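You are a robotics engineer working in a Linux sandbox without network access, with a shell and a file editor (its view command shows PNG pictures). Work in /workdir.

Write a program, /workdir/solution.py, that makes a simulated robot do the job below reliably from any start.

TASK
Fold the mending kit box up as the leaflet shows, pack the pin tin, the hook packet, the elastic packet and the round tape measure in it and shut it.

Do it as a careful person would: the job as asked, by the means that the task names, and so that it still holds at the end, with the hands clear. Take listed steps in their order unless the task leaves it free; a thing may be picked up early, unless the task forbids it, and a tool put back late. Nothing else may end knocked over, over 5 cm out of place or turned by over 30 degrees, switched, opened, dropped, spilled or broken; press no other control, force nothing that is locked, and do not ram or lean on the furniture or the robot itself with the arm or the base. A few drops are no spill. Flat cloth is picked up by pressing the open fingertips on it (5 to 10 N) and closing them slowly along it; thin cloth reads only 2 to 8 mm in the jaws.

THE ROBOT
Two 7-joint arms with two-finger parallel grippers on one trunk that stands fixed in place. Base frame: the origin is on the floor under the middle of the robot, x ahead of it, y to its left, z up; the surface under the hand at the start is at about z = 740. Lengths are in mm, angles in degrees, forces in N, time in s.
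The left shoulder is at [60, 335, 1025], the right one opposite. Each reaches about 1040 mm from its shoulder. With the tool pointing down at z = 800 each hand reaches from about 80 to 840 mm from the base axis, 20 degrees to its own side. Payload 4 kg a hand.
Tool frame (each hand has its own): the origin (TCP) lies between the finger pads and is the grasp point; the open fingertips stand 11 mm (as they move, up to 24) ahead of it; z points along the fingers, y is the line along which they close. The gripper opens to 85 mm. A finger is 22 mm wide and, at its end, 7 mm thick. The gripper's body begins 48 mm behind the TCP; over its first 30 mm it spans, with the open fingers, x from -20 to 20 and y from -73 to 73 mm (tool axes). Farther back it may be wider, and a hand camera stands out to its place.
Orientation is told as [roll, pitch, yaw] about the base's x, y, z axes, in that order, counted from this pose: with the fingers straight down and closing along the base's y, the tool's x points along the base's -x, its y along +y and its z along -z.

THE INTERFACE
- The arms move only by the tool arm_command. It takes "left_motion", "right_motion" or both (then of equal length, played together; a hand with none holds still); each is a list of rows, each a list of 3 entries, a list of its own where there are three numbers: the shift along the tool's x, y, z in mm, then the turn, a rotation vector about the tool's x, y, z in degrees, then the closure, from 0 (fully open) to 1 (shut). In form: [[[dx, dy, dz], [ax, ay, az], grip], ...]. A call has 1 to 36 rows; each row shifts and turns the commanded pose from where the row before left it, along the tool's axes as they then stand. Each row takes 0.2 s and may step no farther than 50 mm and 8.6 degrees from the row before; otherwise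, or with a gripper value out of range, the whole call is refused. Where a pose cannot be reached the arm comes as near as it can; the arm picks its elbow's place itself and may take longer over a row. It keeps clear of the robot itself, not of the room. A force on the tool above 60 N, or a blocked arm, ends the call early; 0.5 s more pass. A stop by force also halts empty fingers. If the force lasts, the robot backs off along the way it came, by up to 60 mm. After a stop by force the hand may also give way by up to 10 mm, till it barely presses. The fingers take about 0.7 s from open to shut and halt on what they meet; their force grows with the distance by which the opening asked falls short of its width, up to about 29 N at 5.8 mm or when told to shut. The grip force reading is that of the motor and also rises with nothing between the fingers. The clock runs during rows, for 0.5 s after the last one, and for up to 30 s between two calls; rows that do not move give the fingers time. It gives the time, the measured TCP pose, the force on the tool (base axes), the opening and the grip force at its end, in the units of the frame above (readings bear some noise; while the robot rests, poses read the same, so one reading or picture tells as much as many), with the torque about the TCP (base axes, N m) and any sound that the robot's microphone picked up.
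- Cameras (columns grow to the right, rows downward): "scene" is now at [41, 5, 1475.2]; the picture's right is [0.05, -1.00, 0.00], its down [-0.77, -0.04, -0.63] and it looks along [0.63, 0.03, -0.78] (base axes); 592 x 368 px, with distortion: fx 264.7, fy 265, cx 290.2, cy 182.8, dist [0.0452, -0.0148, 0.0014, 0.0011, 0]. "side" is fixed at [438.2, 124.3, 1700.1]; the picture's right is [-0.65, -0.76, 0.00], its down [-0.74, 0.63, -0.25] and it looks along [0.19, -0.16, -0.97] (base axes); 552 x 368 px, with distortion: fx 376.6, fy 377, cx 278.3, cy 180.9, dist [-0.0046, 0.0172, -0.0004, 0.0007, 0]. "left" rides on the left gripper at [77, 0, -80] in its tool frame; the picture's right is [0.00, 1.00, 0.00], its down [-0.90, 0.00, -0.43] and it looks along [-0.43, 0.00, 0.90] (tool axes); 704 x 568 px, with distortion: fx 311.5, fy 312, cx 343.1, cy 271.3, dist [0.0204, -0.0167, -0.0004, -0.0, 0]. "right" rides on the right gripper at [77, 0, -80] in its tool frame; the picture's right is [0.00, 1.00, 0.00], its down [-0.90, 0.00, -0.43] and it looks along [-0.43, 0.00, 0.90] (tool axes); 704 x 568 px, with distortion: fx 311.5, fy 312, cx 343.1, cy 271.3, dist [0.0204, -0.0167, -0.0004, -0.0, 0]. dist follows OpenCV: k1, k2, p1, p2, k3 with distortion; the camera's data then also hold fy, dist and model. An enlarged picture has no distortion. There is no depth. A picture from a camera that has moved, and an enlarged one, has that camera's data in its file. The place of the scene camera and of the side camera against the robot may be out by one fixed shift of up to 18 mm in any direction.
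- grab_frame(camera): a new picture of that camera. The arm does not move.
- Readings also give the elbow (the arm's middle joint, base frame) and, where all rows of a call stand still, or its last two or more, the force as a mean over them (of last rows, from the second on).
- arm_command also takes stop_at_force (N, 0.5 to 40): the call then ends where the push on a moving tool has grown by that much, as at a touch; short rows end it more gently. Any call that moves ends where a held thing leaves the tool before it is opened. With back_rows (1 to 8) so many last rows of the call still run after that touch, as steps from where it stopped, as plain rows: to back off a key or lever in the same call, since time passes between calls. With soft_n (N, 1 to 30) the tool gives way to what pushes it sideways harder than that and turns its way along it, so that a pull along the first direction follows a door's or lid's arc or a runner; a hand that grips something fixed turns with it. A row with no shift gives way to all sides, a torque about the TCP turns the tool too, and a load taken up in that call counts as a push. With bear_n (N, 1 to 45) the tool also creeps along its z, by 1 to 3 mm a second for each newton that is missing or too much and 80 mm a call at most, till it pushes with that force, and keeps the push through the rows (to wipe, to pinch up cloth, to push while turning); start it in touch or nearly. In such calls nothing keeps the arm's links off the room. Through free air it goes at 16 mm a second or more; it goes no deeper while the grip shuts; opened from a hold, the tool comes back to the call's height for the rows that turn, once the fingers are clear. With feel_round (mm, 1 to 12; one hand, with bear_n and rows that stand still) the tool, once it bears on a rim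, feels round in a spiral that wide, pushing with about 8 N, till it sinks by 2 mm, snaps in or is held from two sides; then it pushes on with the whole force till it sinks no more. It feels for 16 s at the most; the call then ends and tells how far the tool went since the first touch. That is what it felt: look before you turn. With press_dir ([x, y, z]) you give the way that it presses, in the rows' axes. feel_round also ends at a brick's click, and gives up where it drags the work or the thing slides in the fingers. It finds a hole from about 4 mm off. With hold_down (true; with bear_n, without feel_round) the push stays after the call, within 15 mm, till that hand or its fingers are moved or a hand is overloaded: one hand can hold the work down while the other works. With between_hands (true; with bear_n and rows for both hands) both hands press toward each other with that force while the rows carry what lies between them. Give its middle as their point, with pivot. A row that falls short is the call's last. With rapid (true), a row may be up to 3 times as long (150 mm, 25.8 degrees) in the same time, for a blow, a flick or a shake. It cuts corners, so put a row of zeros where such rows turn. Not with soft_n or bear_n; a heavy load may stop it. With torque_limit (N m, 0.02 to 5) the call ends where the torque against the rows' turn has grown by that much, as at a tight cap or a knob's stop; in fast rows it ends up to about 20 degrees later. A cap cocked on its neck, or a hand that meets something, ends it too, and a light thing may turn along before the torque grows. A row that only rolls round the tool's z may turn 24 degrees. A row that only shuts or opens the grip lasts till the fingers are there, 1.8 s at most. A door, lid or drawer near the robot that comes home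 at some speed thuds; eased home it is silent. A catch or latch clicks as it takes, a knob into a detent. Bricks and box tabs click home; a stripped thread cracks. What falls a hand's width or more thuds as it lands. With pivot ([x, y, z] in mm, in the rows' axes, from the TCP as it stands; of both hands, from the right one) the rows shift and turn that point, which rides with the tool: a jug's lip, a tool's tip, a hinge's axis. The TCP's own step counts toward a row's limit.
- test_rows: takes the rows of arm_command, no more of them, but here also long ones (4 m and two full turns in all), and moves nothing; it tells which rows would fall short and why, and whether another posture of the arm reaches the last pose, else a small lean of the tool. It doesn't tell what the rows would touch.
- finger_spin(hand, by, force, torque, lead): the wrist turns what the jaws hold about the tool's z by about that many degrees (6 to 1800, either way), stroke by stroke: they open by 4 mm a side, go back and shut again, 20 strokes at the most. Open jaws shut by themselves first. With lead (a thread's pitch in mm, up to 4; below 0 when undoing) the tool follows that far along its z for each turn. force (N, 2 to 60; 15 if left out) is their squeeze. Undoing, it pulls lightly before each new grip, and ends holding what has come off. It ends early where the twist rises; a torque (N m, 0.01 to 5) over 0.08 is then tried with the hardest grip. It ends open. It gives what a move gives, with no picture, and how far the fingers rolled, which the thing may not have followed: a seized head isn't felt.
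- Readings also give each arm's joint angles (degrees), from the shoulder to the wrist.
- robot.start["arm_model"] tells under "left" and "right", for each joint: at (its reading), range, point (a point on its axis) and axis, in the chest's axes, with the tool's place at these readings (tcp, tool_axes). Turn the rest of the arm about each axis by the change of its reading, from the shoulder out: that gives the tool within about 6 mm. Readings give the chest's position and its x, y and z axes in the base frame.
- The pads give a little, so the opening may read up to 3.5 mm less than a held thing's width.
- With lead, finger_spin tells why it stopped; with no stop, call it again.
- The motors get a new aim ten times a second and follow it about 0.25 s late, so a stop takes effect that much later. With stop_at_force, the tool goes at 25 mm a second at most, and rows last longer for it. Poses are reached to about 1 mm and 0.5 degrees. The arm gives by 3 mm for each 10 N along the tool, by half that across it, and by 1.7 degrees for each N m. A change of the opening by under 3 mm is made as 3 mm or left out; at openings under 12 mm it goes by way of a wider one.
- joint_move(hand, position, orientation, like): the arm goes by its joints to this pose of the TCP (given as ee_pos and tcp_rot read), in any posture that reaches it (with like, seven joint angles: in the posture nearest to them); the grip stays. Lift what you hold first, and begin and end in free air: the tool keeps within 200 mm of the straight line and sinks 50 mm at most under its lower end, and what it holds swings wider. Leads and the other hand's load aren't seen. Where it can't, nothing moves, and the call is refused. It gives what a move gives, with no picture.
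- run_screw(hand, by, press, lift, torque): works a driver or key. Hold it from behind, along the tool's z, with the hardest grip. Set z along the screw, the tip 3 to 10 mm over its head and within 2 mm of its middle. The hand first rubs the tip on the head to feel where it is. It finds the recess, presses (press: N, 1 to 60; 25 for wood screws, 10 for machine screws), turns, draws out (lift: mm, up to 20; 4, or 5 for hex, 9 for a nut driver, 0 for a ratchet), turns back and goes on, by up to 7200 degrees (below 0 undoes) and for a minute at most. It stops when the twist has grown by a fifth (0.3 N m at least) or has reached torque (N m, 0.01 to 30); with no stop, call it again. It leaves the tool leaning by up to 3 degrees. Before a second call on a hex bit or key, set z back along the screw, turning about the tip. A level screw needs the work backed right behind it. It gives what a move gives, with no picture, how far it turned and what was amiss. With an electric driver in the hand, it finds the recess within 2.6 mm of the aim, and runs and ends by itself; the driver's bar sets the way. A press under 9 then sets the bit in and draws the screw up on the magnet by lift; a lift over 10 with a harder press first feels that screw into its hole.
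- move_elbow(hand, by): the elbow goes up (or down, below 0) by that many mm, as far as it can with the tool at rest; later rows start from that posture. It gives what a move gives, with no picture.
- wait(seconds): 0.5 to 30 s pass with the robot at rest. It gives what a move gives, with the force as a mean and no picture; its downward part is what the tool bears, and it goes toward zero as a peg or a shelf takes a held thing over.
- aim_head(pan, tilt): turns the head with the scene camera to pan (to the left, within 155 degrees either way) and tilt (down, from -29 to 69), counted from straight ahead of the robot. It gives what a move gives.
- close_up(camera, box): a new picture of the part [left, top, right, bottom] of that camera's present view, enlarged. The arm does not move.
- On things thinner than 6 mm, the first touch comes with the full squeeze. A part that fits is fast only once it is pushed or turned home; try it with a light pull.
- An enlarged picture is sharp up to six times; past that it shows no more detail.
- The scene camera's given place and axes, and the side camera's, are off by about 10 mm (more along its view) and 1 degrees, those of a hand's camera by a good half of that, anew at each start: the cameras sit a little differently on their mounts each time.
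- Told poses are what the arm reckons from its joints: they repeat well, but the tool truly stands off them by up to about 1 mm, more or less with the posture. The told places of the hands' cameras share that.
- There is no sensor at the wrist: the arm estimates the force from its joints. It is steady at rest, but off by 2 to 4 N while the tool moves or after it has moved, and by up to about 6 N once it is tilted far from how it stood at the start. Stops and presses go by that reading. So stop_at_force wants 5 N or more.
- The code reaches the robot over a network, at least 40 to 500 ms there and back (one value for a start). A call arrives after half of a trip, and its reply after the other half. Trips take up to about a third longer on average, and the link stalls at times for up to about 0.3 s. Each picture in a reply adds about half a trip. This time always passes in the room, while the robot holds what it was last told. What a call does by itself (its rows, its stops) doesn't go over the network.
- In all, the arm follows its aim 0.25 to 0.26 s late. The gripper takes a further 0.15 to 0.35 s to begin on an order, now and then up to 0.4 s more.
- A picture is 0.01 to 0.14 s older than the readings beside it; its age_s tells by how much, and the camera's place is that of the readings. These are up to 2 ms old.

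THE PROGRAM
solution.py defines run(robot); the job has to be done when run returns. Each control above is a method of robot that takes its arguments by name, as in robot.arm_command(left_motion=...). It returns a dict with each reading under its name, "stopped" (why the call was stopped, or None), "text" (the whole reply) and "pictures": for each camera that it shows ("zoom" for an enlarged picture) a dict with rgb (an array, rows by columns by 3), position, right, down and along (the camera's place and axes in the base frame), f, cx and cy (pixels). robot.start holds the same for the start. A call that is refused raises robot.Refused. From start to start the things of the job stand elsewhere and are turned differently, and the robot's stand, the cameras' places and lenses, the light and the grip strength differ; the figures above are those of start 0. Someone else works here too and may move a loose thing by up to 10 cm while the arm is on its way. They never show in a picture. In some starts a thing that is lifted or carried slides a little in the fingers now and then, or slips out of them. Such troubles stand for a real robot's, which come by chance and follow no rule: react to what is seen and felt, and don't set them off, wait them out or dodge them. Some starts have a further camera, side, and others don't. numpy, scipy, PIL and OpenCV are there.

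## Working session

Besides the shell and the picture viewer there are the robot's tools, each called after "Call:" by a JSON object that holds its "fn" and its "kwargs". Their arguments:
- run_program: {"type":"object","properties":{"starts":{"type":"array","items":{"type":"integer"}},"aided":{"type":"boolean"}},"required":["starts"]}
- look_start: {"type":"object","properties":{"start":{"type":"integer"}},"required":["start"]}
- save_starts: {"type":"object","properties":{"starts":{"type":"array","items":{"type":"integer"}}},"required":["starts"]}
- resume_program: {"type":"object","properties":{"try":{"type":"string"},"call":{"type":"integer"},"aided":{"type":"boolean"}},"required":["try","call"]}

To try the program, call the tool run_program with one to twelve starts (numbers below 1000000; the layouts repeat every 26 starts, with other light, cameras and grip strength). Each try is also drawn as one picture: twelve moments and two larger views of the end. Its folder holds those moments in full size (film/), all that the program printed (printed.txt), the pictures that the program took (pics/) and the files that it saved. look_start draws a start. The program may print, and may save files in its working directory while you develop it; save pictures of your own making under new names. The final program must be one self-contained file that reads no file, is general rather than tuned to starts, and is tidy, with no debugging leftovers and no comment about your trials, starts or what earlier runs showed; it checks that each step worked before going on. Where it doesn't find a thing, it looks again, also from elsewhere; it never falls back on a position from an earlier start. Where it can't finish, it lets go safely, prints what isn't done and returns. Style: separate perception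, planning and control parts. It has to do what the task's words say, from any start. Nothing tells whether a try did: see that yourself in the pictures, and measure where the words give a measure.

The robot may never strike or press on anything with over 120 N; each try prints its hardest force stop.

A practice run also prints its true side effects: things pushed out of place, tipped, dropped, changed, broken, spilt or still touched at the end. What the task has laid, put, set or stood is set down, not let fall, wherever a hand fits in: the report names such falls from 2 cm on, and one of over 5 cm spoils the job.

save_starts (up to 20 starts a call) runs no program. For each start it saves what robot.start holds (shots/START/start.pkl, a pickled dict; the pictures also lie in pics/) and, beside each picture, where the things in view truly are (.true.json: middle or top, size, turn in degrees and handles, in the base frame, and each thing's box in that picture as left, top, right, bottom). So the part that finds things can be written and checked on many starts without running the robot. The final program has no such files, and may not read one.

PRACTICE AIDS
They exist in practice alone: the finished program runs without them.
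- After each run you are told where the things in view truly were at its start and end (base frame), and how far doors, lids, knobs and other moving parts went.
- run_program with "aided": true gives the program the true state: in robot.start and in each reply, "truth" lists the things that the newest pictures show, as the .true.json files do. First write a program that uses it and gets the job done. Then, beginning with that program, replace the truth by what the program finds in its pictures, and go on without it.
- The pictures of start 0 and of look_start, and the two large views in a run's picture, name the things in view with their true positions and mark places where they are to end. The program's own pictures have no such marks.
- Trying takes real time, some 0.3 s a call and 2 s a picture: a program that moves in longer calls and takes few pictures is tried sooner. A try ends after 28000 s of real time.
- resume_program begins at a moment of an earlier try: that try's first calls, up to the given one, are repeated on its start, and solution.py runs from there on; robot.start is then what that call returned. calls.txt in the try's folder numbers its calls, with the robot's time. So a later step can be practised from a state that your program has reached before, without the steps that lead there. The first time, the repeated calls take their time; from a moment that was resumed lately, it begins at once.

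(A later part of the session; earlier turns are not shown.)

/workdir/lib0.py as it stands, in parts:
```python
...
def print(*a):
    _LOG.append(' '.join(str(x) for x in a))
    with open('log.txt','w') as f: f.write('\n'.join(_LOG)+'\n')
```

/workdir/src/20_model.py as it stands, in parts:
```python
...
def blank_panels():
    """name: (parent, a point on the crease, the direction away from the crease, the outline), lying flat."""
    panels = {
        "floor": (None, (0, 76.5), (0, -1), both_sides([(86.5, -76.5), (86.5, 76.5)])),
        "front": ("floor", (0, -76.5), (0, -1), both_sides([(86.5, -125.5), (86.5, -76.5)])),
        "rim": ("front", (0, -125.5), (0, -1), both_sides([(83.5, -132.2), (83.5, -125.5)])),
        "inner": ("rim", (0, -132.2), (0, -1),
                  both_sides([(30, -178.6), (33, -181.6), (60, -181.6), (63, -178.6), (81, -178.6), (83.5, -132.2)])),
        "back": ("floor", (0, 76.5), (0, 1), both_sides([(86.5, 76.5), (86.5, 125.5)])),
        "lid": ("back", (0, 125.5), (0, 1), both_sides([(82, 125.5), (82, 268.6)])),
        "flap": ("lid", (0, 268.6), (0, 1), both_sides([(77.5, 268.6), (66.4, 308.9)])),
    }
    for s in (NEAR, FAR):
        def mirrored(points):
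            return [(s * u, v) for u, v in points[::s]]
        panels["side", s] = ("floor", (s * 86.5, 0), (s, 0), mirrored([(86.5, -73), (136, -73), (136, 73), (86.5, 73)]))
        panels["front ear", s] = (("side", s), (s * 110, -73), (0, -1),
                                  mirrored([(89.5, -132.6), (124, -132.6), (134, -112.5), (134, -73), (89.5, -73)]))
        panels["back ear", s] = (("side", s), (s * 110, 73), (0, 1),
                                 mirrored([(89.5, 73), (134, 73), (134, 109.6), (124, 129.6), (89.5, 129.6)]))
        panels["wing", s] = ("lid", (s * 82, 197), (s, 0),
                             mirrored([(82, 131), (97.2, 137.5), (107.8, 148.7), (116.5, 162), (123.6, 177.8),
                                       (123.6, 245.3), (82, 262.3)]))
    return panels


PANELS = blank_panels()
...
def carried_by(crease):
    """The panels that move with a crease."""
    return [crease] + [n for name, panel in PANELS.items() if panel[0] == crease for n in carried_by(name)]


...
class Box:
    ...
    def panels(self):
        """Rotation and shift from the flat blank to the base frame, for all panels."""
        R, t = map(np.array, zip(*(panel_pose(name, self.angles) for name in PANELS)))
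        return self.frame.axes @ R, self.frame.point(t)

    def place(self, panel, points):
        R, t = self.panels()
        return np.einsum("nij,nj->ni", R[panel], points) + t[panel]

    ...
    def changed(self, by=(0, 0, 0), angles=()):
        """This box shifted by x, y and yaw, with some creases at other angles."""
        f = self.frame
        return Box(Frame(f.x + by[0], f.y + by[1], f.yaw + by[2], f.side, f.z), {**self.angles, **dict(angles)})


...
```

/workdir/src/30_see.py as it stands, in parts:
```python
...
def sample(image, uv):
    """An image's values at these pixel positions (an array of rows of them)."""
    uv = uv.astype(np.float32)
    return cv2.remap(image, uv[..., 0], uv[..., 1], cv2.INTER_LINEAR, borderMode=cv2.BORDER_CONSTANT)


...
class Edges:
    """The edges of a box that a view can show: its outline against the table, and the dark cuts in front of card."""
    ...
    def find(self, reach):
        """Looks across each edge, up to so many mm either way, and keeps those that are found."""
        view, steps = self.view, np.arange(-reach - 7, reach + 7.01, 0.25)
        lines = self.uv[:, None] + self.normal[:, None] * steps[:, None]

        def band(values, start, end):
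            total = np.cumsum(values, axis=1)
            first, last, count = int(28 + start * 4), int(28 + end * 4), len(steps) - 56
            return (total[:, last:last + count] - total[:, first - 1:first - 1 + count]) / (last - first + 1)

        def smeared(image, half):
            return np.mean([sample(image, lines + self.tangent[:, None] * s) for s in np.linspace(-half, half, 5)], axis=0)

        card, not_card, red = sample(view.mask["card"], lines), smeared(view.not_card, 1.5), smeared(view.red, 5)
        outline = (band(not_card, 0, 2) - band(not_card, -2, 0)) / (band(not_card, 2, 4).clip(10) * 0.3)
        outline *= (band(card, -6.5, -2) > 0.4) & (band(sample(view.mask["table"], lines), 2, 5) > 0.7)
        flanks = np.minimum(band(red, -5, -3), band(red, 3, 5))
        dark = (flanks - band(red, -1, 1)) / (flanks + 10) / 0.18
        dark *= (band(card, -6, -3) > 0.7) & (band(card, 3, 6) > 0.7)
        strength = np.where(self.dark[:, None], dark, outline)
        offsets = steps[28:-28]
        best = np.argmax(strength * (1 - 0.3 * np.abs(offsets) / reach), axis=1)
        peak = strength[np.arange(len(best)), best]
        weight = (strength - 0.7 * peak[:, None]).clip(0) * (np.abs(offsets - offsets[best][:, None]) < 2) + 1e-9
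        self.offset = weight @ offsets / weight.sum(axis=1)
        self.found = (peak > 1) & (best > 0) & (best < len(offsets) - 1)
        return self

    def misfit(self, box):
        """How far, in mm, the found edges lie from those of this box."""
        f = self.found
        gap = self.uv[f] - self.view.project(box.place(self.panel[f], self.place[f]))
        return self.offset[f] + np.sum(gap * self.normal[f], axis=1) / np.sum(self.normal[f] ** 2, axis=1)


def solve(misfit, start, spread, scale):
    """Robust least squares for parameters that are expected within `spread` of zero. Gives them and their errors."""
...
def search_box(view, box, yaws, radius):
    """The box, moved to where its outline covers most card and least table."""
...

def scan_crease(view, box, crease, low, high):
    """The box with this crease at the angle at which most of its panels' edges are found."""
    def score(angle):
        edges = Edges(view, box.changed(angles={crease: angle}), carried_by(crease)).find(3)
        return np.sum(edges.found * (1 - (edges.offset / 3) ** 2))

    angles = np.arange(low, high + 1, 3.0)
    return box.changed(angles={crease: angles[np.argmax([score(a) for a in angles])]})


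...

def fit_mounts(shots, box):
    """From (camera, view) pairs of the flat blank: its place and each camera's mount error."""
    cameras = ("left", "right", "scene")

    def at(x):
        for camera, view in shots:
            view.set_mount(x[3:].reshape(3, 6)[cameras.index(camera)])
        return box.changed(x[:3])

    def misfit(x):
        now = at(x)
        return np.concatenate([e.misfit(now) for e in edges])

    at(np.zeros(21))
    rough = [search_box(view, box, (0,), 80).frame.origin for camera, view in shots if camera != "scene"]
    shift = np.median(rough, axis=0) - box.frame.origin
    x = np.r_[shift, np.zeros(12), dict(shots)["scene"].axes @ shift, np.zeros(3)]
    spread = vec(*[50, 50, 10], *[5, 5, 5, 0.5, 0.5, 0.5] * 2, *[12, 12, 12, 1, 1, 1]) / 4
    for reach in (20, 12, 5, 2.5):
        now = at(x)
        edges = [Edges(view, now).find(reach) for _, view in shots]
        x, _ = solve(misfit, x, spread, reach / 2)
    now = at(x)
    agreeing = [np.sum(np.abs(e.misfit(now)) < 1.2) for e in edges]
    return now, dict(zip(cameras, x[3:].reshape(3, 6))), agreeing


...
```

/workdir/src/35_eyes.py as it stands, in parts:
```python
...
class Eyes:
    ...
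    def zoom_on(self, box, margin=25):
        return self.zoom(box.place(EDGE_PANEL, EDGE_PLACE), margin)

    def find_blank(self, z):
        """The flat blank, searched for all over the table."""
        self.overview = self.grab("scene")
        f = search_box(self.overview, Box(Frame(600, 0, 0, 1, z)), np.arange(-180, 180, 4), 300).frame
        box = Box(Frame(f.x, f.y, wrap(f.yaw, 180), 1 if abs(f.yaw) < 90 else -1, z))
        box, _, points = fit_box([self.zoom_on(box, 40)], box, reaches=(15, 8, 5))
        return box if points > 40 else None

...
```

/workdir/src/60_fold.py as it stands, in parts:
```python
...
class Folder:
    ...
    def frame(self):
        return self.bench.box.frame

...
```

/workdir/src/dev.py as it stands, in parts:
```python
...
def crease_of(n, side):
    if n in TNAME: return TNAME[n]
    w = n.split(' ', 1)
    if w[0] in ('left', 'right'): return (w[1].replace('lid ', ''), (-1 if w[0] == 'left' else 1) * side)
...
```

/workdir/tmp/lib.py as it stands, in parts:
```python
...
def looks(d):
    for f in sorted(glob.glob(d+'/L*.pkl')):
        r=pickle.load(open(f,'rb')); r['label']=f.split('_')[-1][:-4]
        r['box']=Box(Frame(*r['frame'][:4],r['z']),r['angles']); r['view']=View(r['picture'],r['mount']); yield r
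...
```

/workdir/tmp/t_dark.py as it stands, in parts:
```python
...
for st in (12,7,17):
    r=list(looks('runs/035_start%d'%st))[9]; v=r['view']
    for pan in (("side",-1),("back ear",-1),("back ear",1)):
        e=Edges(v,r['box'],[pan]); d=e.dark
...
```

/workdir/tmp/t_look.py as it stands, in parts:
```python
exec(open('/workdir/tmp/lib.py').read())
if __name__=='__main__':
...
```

View /workdir/tmp/a.png

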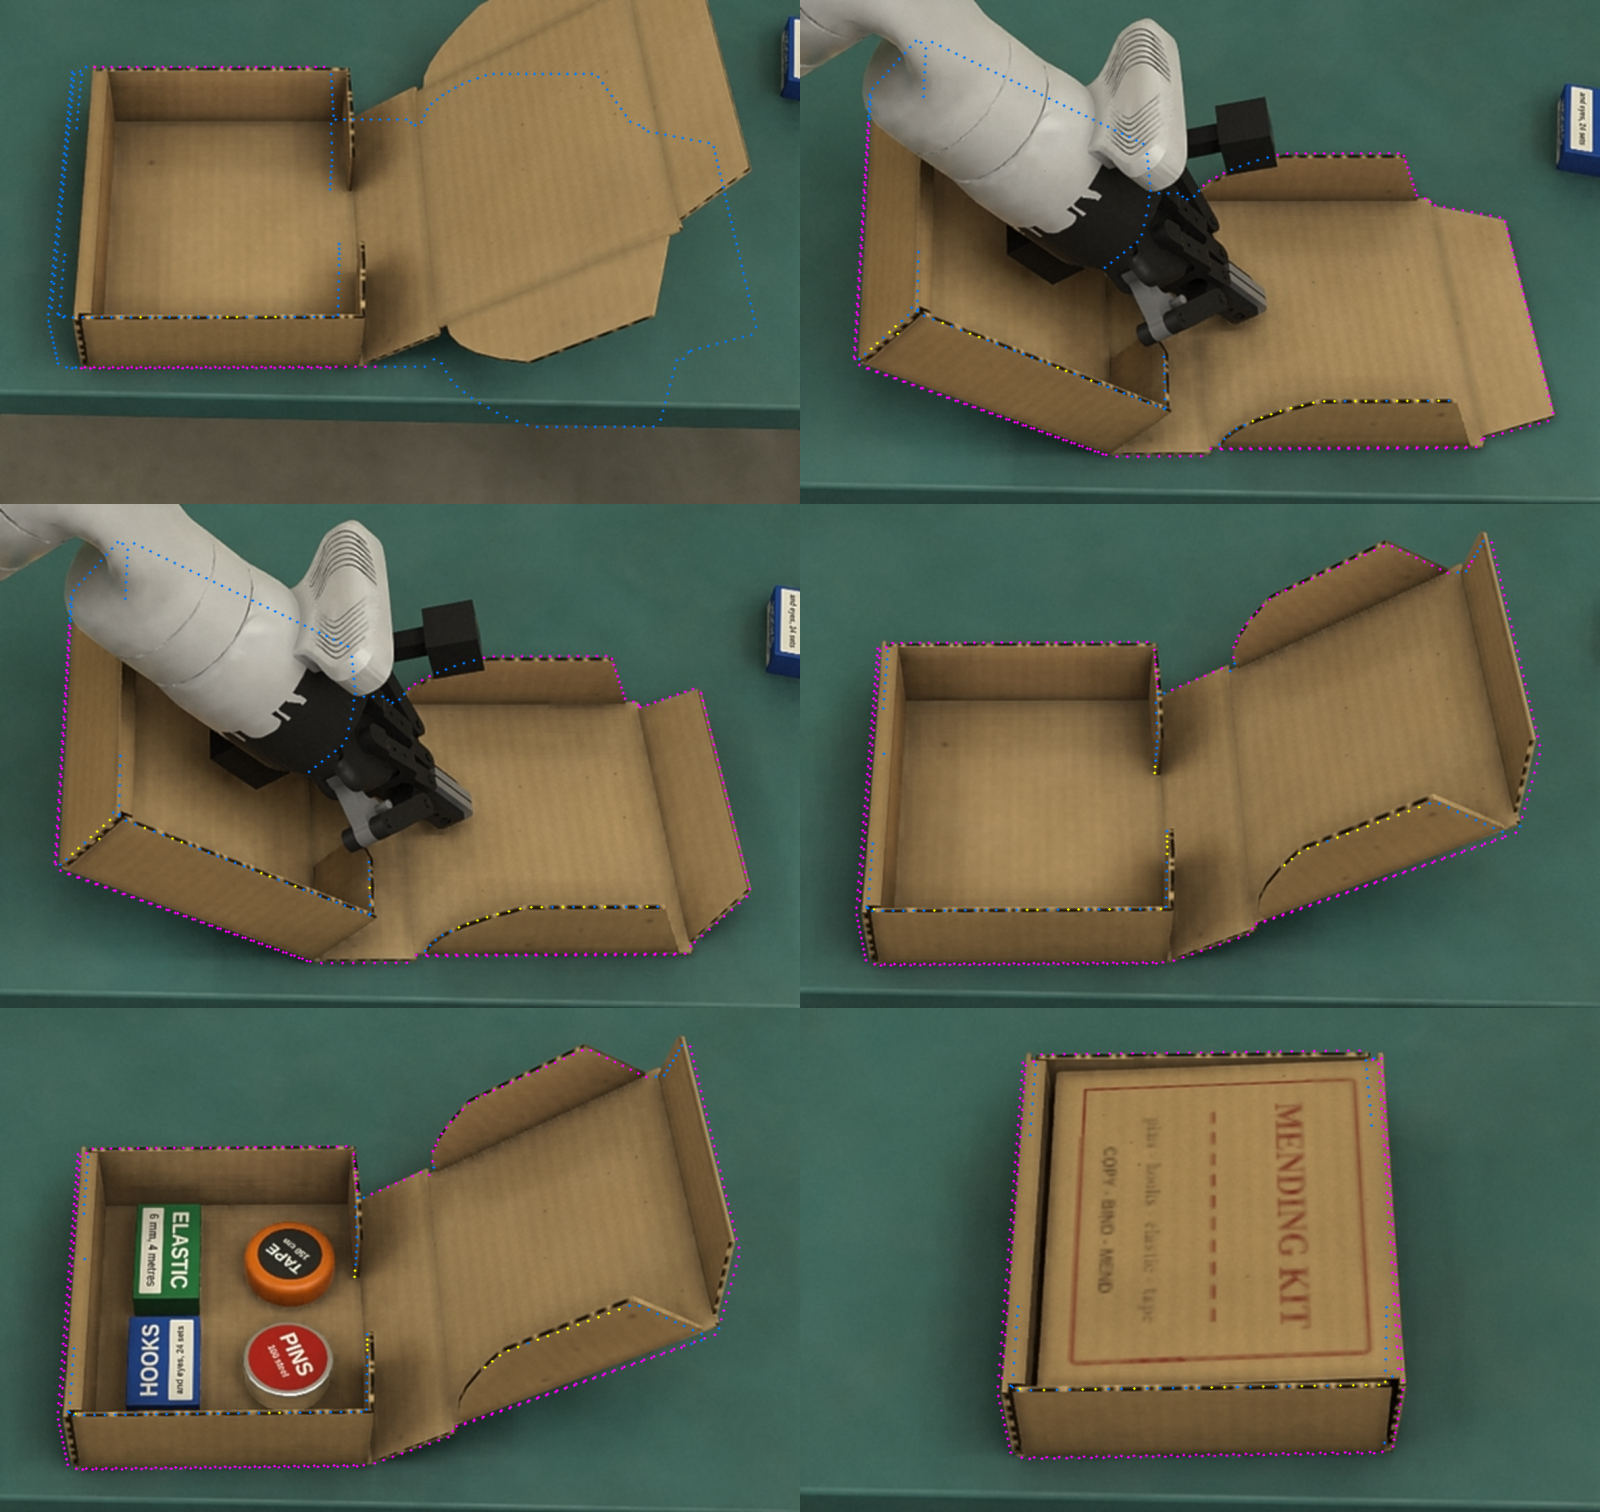

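```bash
cd /workdir && python3 - <<'E'
s=open('src/30_see.py').read()
old=s[s.index("        def smeared(image, half):"):s.index("        strength = np.where(")]
new='''        def along_edge(image, half, count):
            return np.array([sample(image, lines + self.tangent[:, None] * s) for s in np.linspace(-half, half, count)])

        card, not_card = sample(view.mask["card"], lines), along_edge(view.not_card, 1.5, 3).mean(axis=0)
        outline = (band(not_card, 0, 2) - band(not_card, -2, 0)) / (band(not_card, 2, 4).clip(10) * 0.3)
        outline *= (band(card, -6.5, -2) > 0.4) & (band(sample(view.mask["table"], lines), 2, 5) > 0.7)
        red = along_edge(view.red, 7, 9)
        mottle = red.std(axis=0) / (red.mean(axis=0) + 10)
        dark = (band(mottle, -1, 1) - np.maximum(band(mottle, -5, -3), band(mottle, 3, 5))) / 0.1
        dark *= (band(card, -6, -3) > 0.7) & (band(card, 3, 6) > 0.7)
'''
s=s.replace(old,new)
old=s[s.index("def scan_crease("):s.index("def fit_mounts(")]
new='''def scan_crease(view, box, crease):
    """The box with this crease at the angle at which most of its panels' edges are found."""
    def score(angle):
        edges = Edges(view, box.changed(angles={crease: angle}), carried_by(crease)).find(4)
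        return np.sum(edges.found * (1 - (edges.offset / 4) ** 2))

    step = 2 if crease in ("back", "lid") else 4
    angles = np.arange(-60 if "ear" in crease[0] else 0, 125, step)
    return box.changed(angles={crease: angles[np.argmax([score(a) for a in angles])]})


def fit_box(view, box, creases=(), panels=None, reaches=(8, 4, 2.5)):
    """Fits the box's place and these creases to the edges of these panels. Gives the box and the edges that agree."""
    def at(x):
        return box.changed(x[:3], {c: box.angles.get(c, 0) + a for c, a in zip(creases, x[3:])})

    x = np.zeros(3 + len(creases))
    for reach in reaches:
        edges = Edges(view, at(x), panels).find(reach)
        x, error = solve(lambda x: edges.misfit(at(x)), x, [20, 20, 10] + [4] * len(creases), reach / 2)
    return at(x), np.sum(np.abs(edges.misfit(at(x))) < 1.2) * (error[:3].max() < 0.6)


def read_box(view, box, unknown=()):
    """The box as the view shows it, from a guess in which the unknown creases may be anywhere."""
    if unknown:
        moved = {name for crease in unknown for name in carried_by(crease)}
        box, _ = fit_box(view, box, panels=[name for name in PANELS if name not in moved])
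    for crease in unknown:
        box = scan_crease(view, box, crease)
    return fit_box(view, box, [crease for crease, angle in box.angles.items() if abs(angle) > 3])


'''
s=s.replace(old,new)
open('src/30_see.py','w').write(s)
s=open('src/35_eyes.py').read()
s=s.replace("box, _, points = fit_box([self.zoom_on(box, 40)], box, reaches=(15, 8, 5))","box, points = fit_box(self.zoom_on(box, 40), box, reaches=(15, 8, 5))")
open('src/35_eyes.py','w').write(s)
E
cat > tmp/t_read.py <<'E'
exec(open('/workdir/tmp/lib.py').read())
def S(s): return {('side',s):94,('front ear',s):-43,('back ear',s):-43}
EXP=[({},[]),(S(-1),[('side',-1)]),(S(1),[('side',1)]),({('front ear',1):89,('side',1):90},[('front ear',1)]),({('front ear',-1):89,('side',-1):90},[('front ear',-1)]),
 ({'front':37,'inner':9},['front']),({'front':52,'rim':57,'inner':17},['front','rim']),({'front':89,'rim':94,'inner':85},['front']),
 ({('back ear',1):88},[('back ear',1)]),({('back ear',-1):88},[('back ear',-1)]),({'back':36},['back']),({'floor':36,'back':36},[]),
 ({('wing',-1):92},[('wing',-1)]),({('wing',1):92},[('wing',1)]),({'flap':53},['flap']),({},[]),({'floor':0},[]),({},[]),({},[]),({},[]),({},[]),({'back':88,'lid':95,'flap':85},['lid']),({},['lid'])]
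for d in sys.argv[1:]:
    R=list(looks(d)); box=R[0]['box']; print(d)
    for r,(ex,unk) in zip(R,EXP):
        t0=time.time(); g=box.changed(angles=ex); g2=search_box(r['view'],g,np.arange(-12,13,3),130)
        box,n=read_box(r['view'],g2,unk); t=r['box']; f,tf=box.frame,t.frame
        now={crease_of(k,f.side):v['now'] for k,v in r['th'].items() if 'now' in v}
        print(' %-8s'%r['label'],'srch',np.round([g2.frame.x-tf.x,g2.frame.y-tf.y,g2.frame.yaw-tf.yaw]).astype(int),'err',np.round([f.x-tf.x,f.y-tf.y,f.yaw-tf.yaw],1),n,
              {str(c)[2:9]+str(c)[-3:-1] if not isinstance(c,str) else c:(round(box.angles[c]),round(now.get(c,-999))) for c in set(list(ex)+unk) if c in unk or (c in now and abs(box.angles[c]-now[c])>3)},'%.1fs'%(time.time()-t0))
E
python3 tmp/t_read.py runs/035_start7 runs/035_start17
```

```text
runs/035_start7
 flat     srch [0 0 0] err [ 0.  -0.2 -0.1] 205 {} 0.1s
 side     srch [-1  0  0] err [ 0.5 -0.1 -0.1] 293 {"side', -1": (93, 94)} 0.5s
 side     srch [ 1 -1 -1] err [ 0.9 -0.3 -0.1] 315 {"side',  1": (95, 94)} 0.5s
 fear     srch [-2 -1  0] err [ 0.8 -0.2 -0.1] 302 {'front e 1': (89, 88)} 0.5s
 fear     srch [ 2  0 -1] err [ 1.2 -0.2 -0.1] 301 {'front e-1': (-4, 89)} 0.5s
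 raised   srch [1 0 0] err [ 0.9 -0.6 -0.1] 278 {'front': (38, 37)} 0.5s
 curled   srch [ 1 -1  0] err [ 0.6 -0.6  0.1] 351 {'inner': (20, 16), 'rim': (53, 56), 'front': (51, 51)} 0.7s
 locked   srch [ 1 -1  0] err [ 0.6 -0.7 -0.1] 361 {'rim': (89, 94), 'front': (89, 89)} 0.5s
 bear     srch [-1  0  0] err [ 0.5 -0.6 -0. ] 318 {'back ea 1': (89, 89)} 0.5s
 bear     srch [-1 -1  0] err [ 0.6 -0.7 -0.2] 307 {'back ea-1': (0, 87)} 0.5s
 back     srch [ 1 -7  0] err [  0.5 -12.3   0.3] 283 {'back': (39, -999)} 0.8s
 laid     srch [0 0 0] err [ 0.3 -1.3  0.2] 227 {} 0.2s
 wing     srch [ 0 -1  0] err [ 0.1 -1.2  0.2] 278 {"wing', -1": (91, 92)} 0.5s
 wing     srch [ 0 -1  0] err [ 0.1 -1.1  0.2] 282 {"wing',  1": (94, 92)} 0.5s
 flap     srch [ 0 -1  0] err [ 0.2 -0.8  0.2] 282 {'flap': (52, 52)} 0.5s
 released srch [ 0 -1  0] err [ 0.2 -1.   0.2] 345 {} 0.2s
 level    srch [4 2 0] err [ 0.4 -1.8 -0. ] 347 {} 0.2s
 packed   srch [ 1 -1  0] err [ 0.5 -1.3 -0.1] 346 {} 0.2s
 packed   srch [ 1 -4  0] err [ 0.7 -2.1  0. ] 337 {} 0.2s
 packed   srch [ 4 -3  0] err [ 0.3 -1.8  0. ] 336 {} 0.2s
 packed   srch [ 2 -2  0] err [ 0.6 -1.5  0.1] 334 {} 0.2s
 tucked   srch [0 1 0] err [ 0.5 -5.6 -0.1] 0 {'back': (93, 88), 'lid': (2, 95)} 0.8s
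 shut     srch [ 1 -5  0] err [ 0.6 -5.5  0. ] 286 {'lid': (2, -999)} 0.7s
runs/035_start17
 flat     srch [0 0 0] err [-0.4  1.5  0. ] 203 {} 0.1s
 side     srch [-4  1  0] err [-0.6  1.3  0. ] 254 {"side', -1": (93, 95)} 0.4s
 side     srch [-3  2  1] err [-0.4  1.2  0. ] 274 {"side',  1": (96, 95)} 0.5s
 fear     srch [-2  2  0] err [-0.5  1.1  0.2] 258 {'front e 1': (90, 89)} 0.5s
 fear     srch [-4  2  1] err [-0.7  1.3  0. ] 249 {'front e-1': (-4, 89)} 0.5s
 raised   srch [-1  1  0] err [-0.7  1.   0. ] 231 {'inner': (13, 9), 'front': (38, 38)} 0.5s
 curled   srch [-1  1  0] err [-0.6  0.6  0. ] 305 {'rim': (53, 57), 'front': (54, 52)} 0.7s
 locked   srch [-1  1  0] err [-0.7  0.6  0.1] 317 {'rim': (88, 94), 'front': (91, 89)} 0.5s
 bear     srch [-1  2  0] err [-0.4  0.6  0.2] 290 {'back ea 1': (87, 88)} 0.5s
 bear     srch [ 2 -2  1] err [-0.8  0.8  0. ] 298 {'back ea-1': (88, 89)} 0.5s
 back     srch [0 8 0] err [-0.8 11.8  0.6] 293 {'back': (41, -999)} 0.8s
 laid     srch [-1  0  0] err [-1.7  1.6 -0.4] 222 {} 0.2s
 wing     srch [-1  1  0] err [-1.4  1.4 -0.2] 296 {"wing', -1": (91, 92)} 0.5s
 wing     srch [-2  1  0] err [-1.4  1.3 -0.2] 299 {"wing',  1": (95, 93)} 0.5s
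 flap     srch [-2  1  0] err [-1.5  1.6 -0.2] 296 {'flap': (57, 54)} 0.5s
 released srch [-1  1  0] err [-1.7  1.4 -0.3] 371 {} 0.2s
 level    srch [-2  0  0] err [-1.4  2.8  0.1] 361 {} 0.2s
 packed   srch [-2  3  0] err [-1.6  2.4 -0.1] 360 {} 0.2s
 packed   srch [-1  3  0] err [-1.2  1.4  0. ] 351 {} 0.2s
 packed   srch [-2  1  1] err [-0.8  2.7  0.1] 349 {} 0.2s
 packed   srch [-1  3  0] err [-0.8  2.8  0.1] 348 {} 0.2s
 tucked   srch [-1  1  0] err [-1.1  2.   0. ] 0 {'lid': (82, 95), 'flap': (76, 85)} 0.8s
 shut     srch [-1  2  0] err [-1.   1.5  0.1] 0 {'lid': (89, -999)} 0.8s
```

```bash
cd /workdir && cat > tmp/t_res.py <<'E'
exec(open('/workdir/tmp/lib.py').read())
from collections import defaultdict
names=list(PANELS)
for idx in (7,16,21):
  G=defaultdict(list)
  for st in (7,17,12):
    R=list(looks('runs/035_start%d'%st)); b0,_=fit_box(R[0]['view'],R[0]['box']); t=R[0]['box'].frame; bias=(b0.frame.x-t.x,b0.frame.y-t.y,0)
    r=R[idx]; b=r['box'].changed(bias); e=Edges(r['view'],b).find(4)
    for p,pl,o,d in zip(e.panel[e.found],e.place[e.found],e.offset[e.found],e.dark[e.found]):
        out=np.array(PANELS[names[p]][3],float); k=np.argmin([abs(np.linalg.norm(pl[:2]-a)+np.linalg.norm(pl[:2]-c)-np.linalg.norm(a-c)) for a,c in zip(out,np.roll(out,-1,0))])
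        G[(str(names[p]),tuple(((out[k]+np.roll(out,-1,0)[k])/2).round().tolist()),bool(d))].append((st,o))
  print(R[idx]['label'])
  for k,v in G.items():
    if len(v)>24: print('  ',k,len(v),[round(float(np.mean([o for s,o in v if s==st] or [9])),1) for st in (7,17,12)])
E
python3 tmp/t_res.py
```

```text
locked
   ('floor', (-86.0, 0.0), False) 90 [-0.3, 0.6, 0.2]
   ('front', (-86.0, -101.0), False) 27 [-1.0, -0.2, 0.1]
   ('front', (0.0, -126.0), False) 102 [-1.1, -0.8, -0.4]
   ('rim', (0.0, -126.0), False) 99 [0.2, 0.5, 0.9]
   ('back', (86.0, 101.0), False) 25 [0.2, -0.4, 0.0]
   ('flap', (0.0, 309.0), False) 78 [0.3, -1.0, 0.1]
   ("('side', -1)", (-136.0, 0.0), True) 79 [-0.0, -1.4, -0.7]
   ("('side', -1)", (-86.0, 0.0), False) 87 [-0.8, 0.1, -0.4]
   ("('wing', -1)", (-124.0, 212.0), False) 26 [-1.1, 9.0, -0.8]
   ("('side', 1)", (136.0, 0.0), False) 87 [-0.2, -1.2, -0.9]
   ("('back ear', 1)", (90.0, 101.0), False) 30 [-0.0, -0.2, -0.1]
   ("('wing', 1)", (124.0, 212.0), False) 39 [-0.7, -0.4, -0.1]
level
   ('floor', (-86.0, 0.0), False) 90 [-0.1, 1.0, 0.5]
   ('front', (-86.0, -101.0), False) 27 [-1.9, -2.1, -0.8]
   ('front', (0.0, -126.0), False) 102 [-2.1, -3.0, -1.3]
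   ('rim', (0.0, -126.0), False) 99 [-0.8, -1.8, -0.0]
   ('back', (-86.0, 101.0), False) 27 [-0.1, 0.6, -0.4]
   ('lid', (-82.0, 197.0), False) 83 [-1.6, -0.9, -2.2]
   ('flap', (0.0, 309.0), False) 33 [-1.5, -3.6, 9.0]
   ("('side', -1)", (-136.0, 0.0), True) 81 [-0.1, -1.8, -0.9]
   ("('side', -1)", (-86.0, 0.0), False) 87 [-0.6, 0.5, -0.1]
   ("('wing', -1)", (-124.0, 212.0), True) 39 [1.7, 0.7, 2.5]
   ("('wing', -1)", (-82.0, 197.0), False) 78 [-1.9, -1.1, -2.6]
   ("('side', 1)", (136.0, 0.0), False) 87 [-0.4, -1.6, -1.1]
   ("('wing', 1)", (124.0, 212.0), False) 39 [1.8, 1.3, 2.9]
tucked
   ('floor', (-86.0, 0.0), False) 90 [0.0, 0.8, 0.5]
   ('front', (-86.0, -101.0), False) 27 [-0.8, -0.1, 0.5]
   ('front', (0.0, -126.0), False) 102 [-1.3, -0.8, -0.3]
   ('rim', (0.0, -126.0), False) 99 [0.1, 0.4, 0.9]
   ('back', (0.0, 126.0), False) 102 [1.0, -0.5, -0.5]
   ('back', (-86.0, 101.0), False) 27 [0.9, -0.6, -0.9]
   ('lid', (0.0, 126.0), False) 96 [2.4, 0.9, 0.9]
   ("('side', -1)", (-136.0, 0.0), True) 78 [-0.2, -1.5, -0.9]
   ("('side', -1)", (-86.0, 0.0), False) 87 [-0.5, 0.3, -0.1]
   ("('side', 1)", (136.0, 0.0), False) 87 [-0.4, -1.4, -1.1]
```

```bash
cd /workdir && awk '/LOOK locked/,/LOOK back/' runs/035_start12/log.txt | cut -c1-130 | sed 's/inner.*front=89//' ; awk '/LOOK flat/,/LOOK side/' runs/035_start12/log.txt | cut -c1-130 | head -24
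```

```text
   LOOK locked (535.6,-46.4,-0.5)  fe-=90 fe+=90 s-=90 be-=-43 be+=-43 s+=90
t349 r [534,-137,846] e[-0.8,-0.3,-0.9] F[1,-1,0] w0  
t351 r [534,-137,808] e[-0.4,-0.4,-0.8] F[1,0,0] w0  
t352 r [534,-137,791] e[-0.8,-0.1,-0.7] F[1,0,0] w0  
t353 r [535,-137,774] e[-0.6,-0.3,-0.3] F[1,1,-1] w0  
t354 r [536,-137,760] e[-0.4,-0.5,4.6] F[0,-2,10] w0  
t355 r [536,-137,760] e[-0.3,-0.1,16.0] F[-3,-4,32] w0  
t358 l [649,63,834] e[-1.2,-0.5,0.6] F[0,0,2] w44  
t359 l [648,62,779] e[-1.4,-1.4,0.5] F[0,1,3] w44  
t362 l [649,62,779] e[-1.1,-1.3,0.8] F[0,0,4] w3  
t368 l [605,1,779] e[4.8,14.6,1.0] F[4,19,5] w3  
   peek (533.7,-39.2,-2.1) inner=85 rim=94 front=90 fe-=90 fe+=90 s-=90 be-=-43 be+=150 s+=90
t376 l [581,35,779] e[3.9,7.4,0.7] F[6,8,3] w3  
t378 l [581,35,779] e[3.7,7.0,1.0] F[0,0,1] w24  
t379 l [575,27,834] e[-1.9,-1.1,0.6] F[0,0,0] w24  
t383 l [543,340,956] e[0.4,0.1,0.8] F[-2,3,0] w0  
   LOOK bear (529.9,-38.8,-0.0)  fe-=90 fe+=90 s-=90 be-=-43 be+=88 s+=90
t389 l [416,73,833] e[-0.1,0.8,-0.2] F[0,0,2] w42  
t391 l [416,72,778] e[-0.2,0.6,-0.2] F[0,1,2] w42  
t393 l [416,72,779] e[-0.1,-0.0,0.4] F[-1,2,2] w3  
t399 l [466,-5,779] e[0.5,0.6,0.2] F[-2,3,0] w3  
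   peek (527.2,-38.7,-0.9)  fe-=90 fe+=90 s-=91 be-=149 be+=88 s+=90
t408 l [490,36,779] e[1.2,0.7,0.3] F[-1,2,0] w3  
t409 l [490,36,778] e[0.8,0.5,-0.2] F[-1,1,1] w24  
t410 l [490,36,834] e[0.9,0.2,0.5] F[-1,2,0] w24  
t414 l [535,347,955] e[1.7,-0.2,-0.1] F[-2,0,1] w0  
   LOOK bear (528.5,-38.7,0.3)  fe-=90 fe+=90 s-=91 be-=88 be+=88 s+=90
t416 r [534,-138,760] e[-1.1,-0.8,0.1] F[2,0,0] w0  
t416 r [535,-138,801] e[-0.9,-0.7,0.2] F[2,0,-1] w0  
t418 l [527,321,891] e[0.8,-0.1,-0.1] F[-2,1,2] w0  
t421 r [527,-113,838] e[-1.5,-0.7,-1.3] F[-1,0,0] w34  
t423 r [529,-111,784] e[0.1,0.8,1.7] F[1,-1,0] w34  
t424 r [529,-112,784] e[0.2,-0.0,2.0] F[1,-1,0] w10  
t426 r [529,-122,785] e[-0.4,1.2,1.3] F[0,1,1] w10  
t429 l [528,226,773] e[0.7,0.1,-0.2] F[-1,2,1] w0  
t430 r [530,-112,785] e[0.7,0.2,2.4] F[0,-2,3] w10  
t438 l [528,40,920] e[0.5,0.5,-0.9] F[0,3,3] w0  
   peek (528.1,-39.2,0.0) inner=88 rim=93 front=90 lid=10 fe-=90 fe+=90 s-=91 be-=88 be+=88 s+=90
t448 l [527,356,961] e[0.5,-0.6,0.3] F[-2,3,1] w0  
t449 r [529,-112,784] e[0.5,0.2,1.7] F[-1,-1,1] w34  
t450 r [530,-111,854] e[0.7,0.5,1.6] F[0,-1,-1] w34  
t454 r [533,-315,916] e[-0.2,-0.4,1.0] F[1,1,-1] w0  
t456 l [530,348,955] e[-0.2,0.1,0.0] F[1,1,1] w0  
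   LOOK back (528.1,-50.5,0.0)  fe-=90 fe+=90 s-=91 be-=88 be+=88 s+=90
   LOOK flat (538.7,-44.9,1.7) 
t130 l [536,23,855] e[-1.3,0.0,0.0] F[-1,2,1] w0  
t132 l [536,23,768] e[-1.2,0.7,0.1] F[-2,2,3] w0  
t133 l [536,23,767] e[-0.5,0.2,21.4] F[-10,8,41] w0  
t134 l [535,23,767] e[2.6,-2.5,21.0] F[-3,3,38] w0  
t135 l [535,23,767] e[3.6,-3.4,22.0] F[-2,0,38] w0  
t136 l [535,23,767] e[6.0,-3.5,23.3] F[0,0,40] w0  
t137 l [535,24,767] e[8.0,-3.4,23.0] F[2,-1,40] w0  
t137 l [535,24,767] e[9.1,-2.5,22.9] F[4,-2,40] w0  
t140 r [438,-36,837] e[1.0,-1.3,-0.1] F[1,1,-2] w85  
t141 r [437,-34,765] e[-0.1,0.5,-0.3] F[2,2,0] w85  
t143 r [446,-33,757] e[-8.8,1.2,0.5] F[-9,-2,4] w86  
t146 r [454,-33,782] e[-9.7,1.2,-0.9] F[-10,-2,0] w86  
t148 r [433,-35,769] e[0.2,-0.1,-0.1] F[2,1,-1] w85  
t153 r [497,-40,792] e[-3.5,1.3,8.8] F[-7,-1,18] w31  
t154 r [500,-40,785] e[-3.5,2.7,11.2] F[-5,2,20] w30  
t155 r [502,-40,782] e[-2.1,4.5,10.6] F[-4,2,20] w30  
t156 r [501,-40,782] e[-1.0,6.1,9.4] F[-2,6,18] w30  
   peek (538.7,-44.7,2.0) fe-=-78 s-=161 be-=-78
t163 r [451,-42,840] e[-0.4,0.4,-0.3] F[1,1,-1] w30  
t166 r [549,-320,916] e[-1.3,0.2,0.9] F[0,1,-2] w0  
   LOOK side (538.6,-44.9,2.0) fe-=-43 s-=94 be-=-43
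```

```bash
cd /workdir && for s in 7 17 12; do tac runs/035_start$s/log.txt | awk '/LOOK packed/{exit} {print}' | tac | cut -c1-190 | sed 's/inner=[0-9]* //; s/rim=.*front=[0-9]*//; s/fe[-+]=[0-9]* //g; s/be[-+]=[0-9]* //g; s/s[-+]=[0-9]* //g' > tmp/shut$s.txt; done; cat tmp/shut12.txt; grep -E 'peek' tmp/shut7.txt tmp/shut17.txt | cut -d: -f2
```

```text
t709 r [529,-174,885] e[-0.3,0.0,-0.7] F[2,1,-1] w0  
t711 r [529,-144,784] e[-0.1,0.0,-1.9] F[1,1,-2] w0  
t717 l [529,285,933] e[-0.5,1.0,-0.4] F[-3,3,1] w79  
t719 l [529,216,784] e[0.1,2.0,1.0] F[-3,6,9] w80  
t726 l [529,-3,858] e[0.1,-0.6,1.6] F[-2,2,2] w79  
   peek (529.0,-43.7,-0.1) flap=53  lid=43 w+=92 w-=92 back=90 s+=90
t729 l [528,9,813] e[-0.8,-0.6,1.2] F[-1,5,1] w80  
t733 r [528,-147,874] e[-1.4,-0.5,1.1] F[3,2,-2] w0  
t736 r [530,-135,843] e[0.9,-0.9,0.3] F[2,0,0] w0  
t738 r [530,-122,835] e[1.1,-2.6,0.8] F[2,-2,2] w0  
t740 l [530,4,805] e[0.5,-0.1,3.4] F[-3,6,4] w80 r [530,-127,814] e[1.5,-2.1,-0.0] F[1,-1,0] w0  
   peek (529.6,-45.5,-0.4) flap=109  lid=77 w+=92 w-=92 back=87 s+=90
t741 l [530,1,803] e[1.0,-0.3,7.1] F[-6,5,11] w82  
   peek (530.0,-45.6,-0.1) flap=109  lid=82 w+=92 w-=92 back=86 s+=90
t743 r [529,-147,819] e[0.4,7.7,-2.2] F[1,3,-1] w0 stopped in row 5 (left hand): the held thing left the tool; the commanded pose is now the measured one 
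t744 l [529,1,797] e[0.2,-0.7,0.9] F[-1,0,3] w80 r [529,-155,822] e[0.5,0.1,0.2] F[1,2,-2] w0  
t746 l [529,-4,791] e[-0.1,-2.0,5.6] F[-2,2,10] w81  
   peek (529.3,-47.7,-0.2) flap=85  lid=95 w+=92 w-=91 back=88 s+=90
t747 l [529,-1,789] e[0.3,0.3,1.1] F[0,2,5] w86  
t750 l [529,99,938] e[-0.1,0.6,-0.0] F[-2,1,0] w85  
t754 r [532,-317,915] e[0.3,0.0,0.0] F[0,1,0] w0  
t757 l [533,345,956] e[0.0,0.6,0.5] F[-2,1,0] w0  
   LOOK tucked (529.5,-47.7,-0.2) flap=85  lid=95 w+=92 w-=91 back=88 s+=90
t760 r [530,-106,873] e[0.5,0.4,-0.3] F[0,0,0] w0  
t763 r [530,-105,813] e[0.4,0.8,-0.1] F[0,0,0] w0  
t768 r [530,-106,843] e[0.6,0.6,-0.2] F[-1,0,-1] w0  
t772 l [400,470,1010] e[0.2,0.4,-0.2] F[0,0,1] w85 r [400,-470,1010] e[-0.1,-0.4,0.3] F[0,0,0] w85  
   LOOK shut (529.0,-47.8,-0.0) flap=85  lid=95 w+=92 w-=91 back=88 s+=90
   peek (547.9,42.8,2.2) flap=52  lid=43 w-=92 w+=92 back=90 be+=90
   peek (548.2,44.7,2.3) flap=108  lid=76 w-=92 w+=92 back=87 be+=89
   peek (548.8,44.6,2.2) flap=107  lid=82 w-=92 w+=92 back=86 be+=89
   peek (547.9,46.2,2.2) flap=85  lid=95 w-=91 w+=91 back=88 be+=89
   peek (574.7,-44.1,0.7) flap=54  lid=43 w-=92 w+=93 back=90 be+=90
   peek (575.1,-46.0,0.8) flap=107  lid=78 w-=92 w+=93 back=86 be+=89
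   peek (575.1,-43.7,0.9) flap=102  lid=82 w-=92 w+=93 back=86 be+=89
   peek (575.0,-48.4,0.8) flap=85  lid=95 w-=91 w+=93 back=88 be+=90
```

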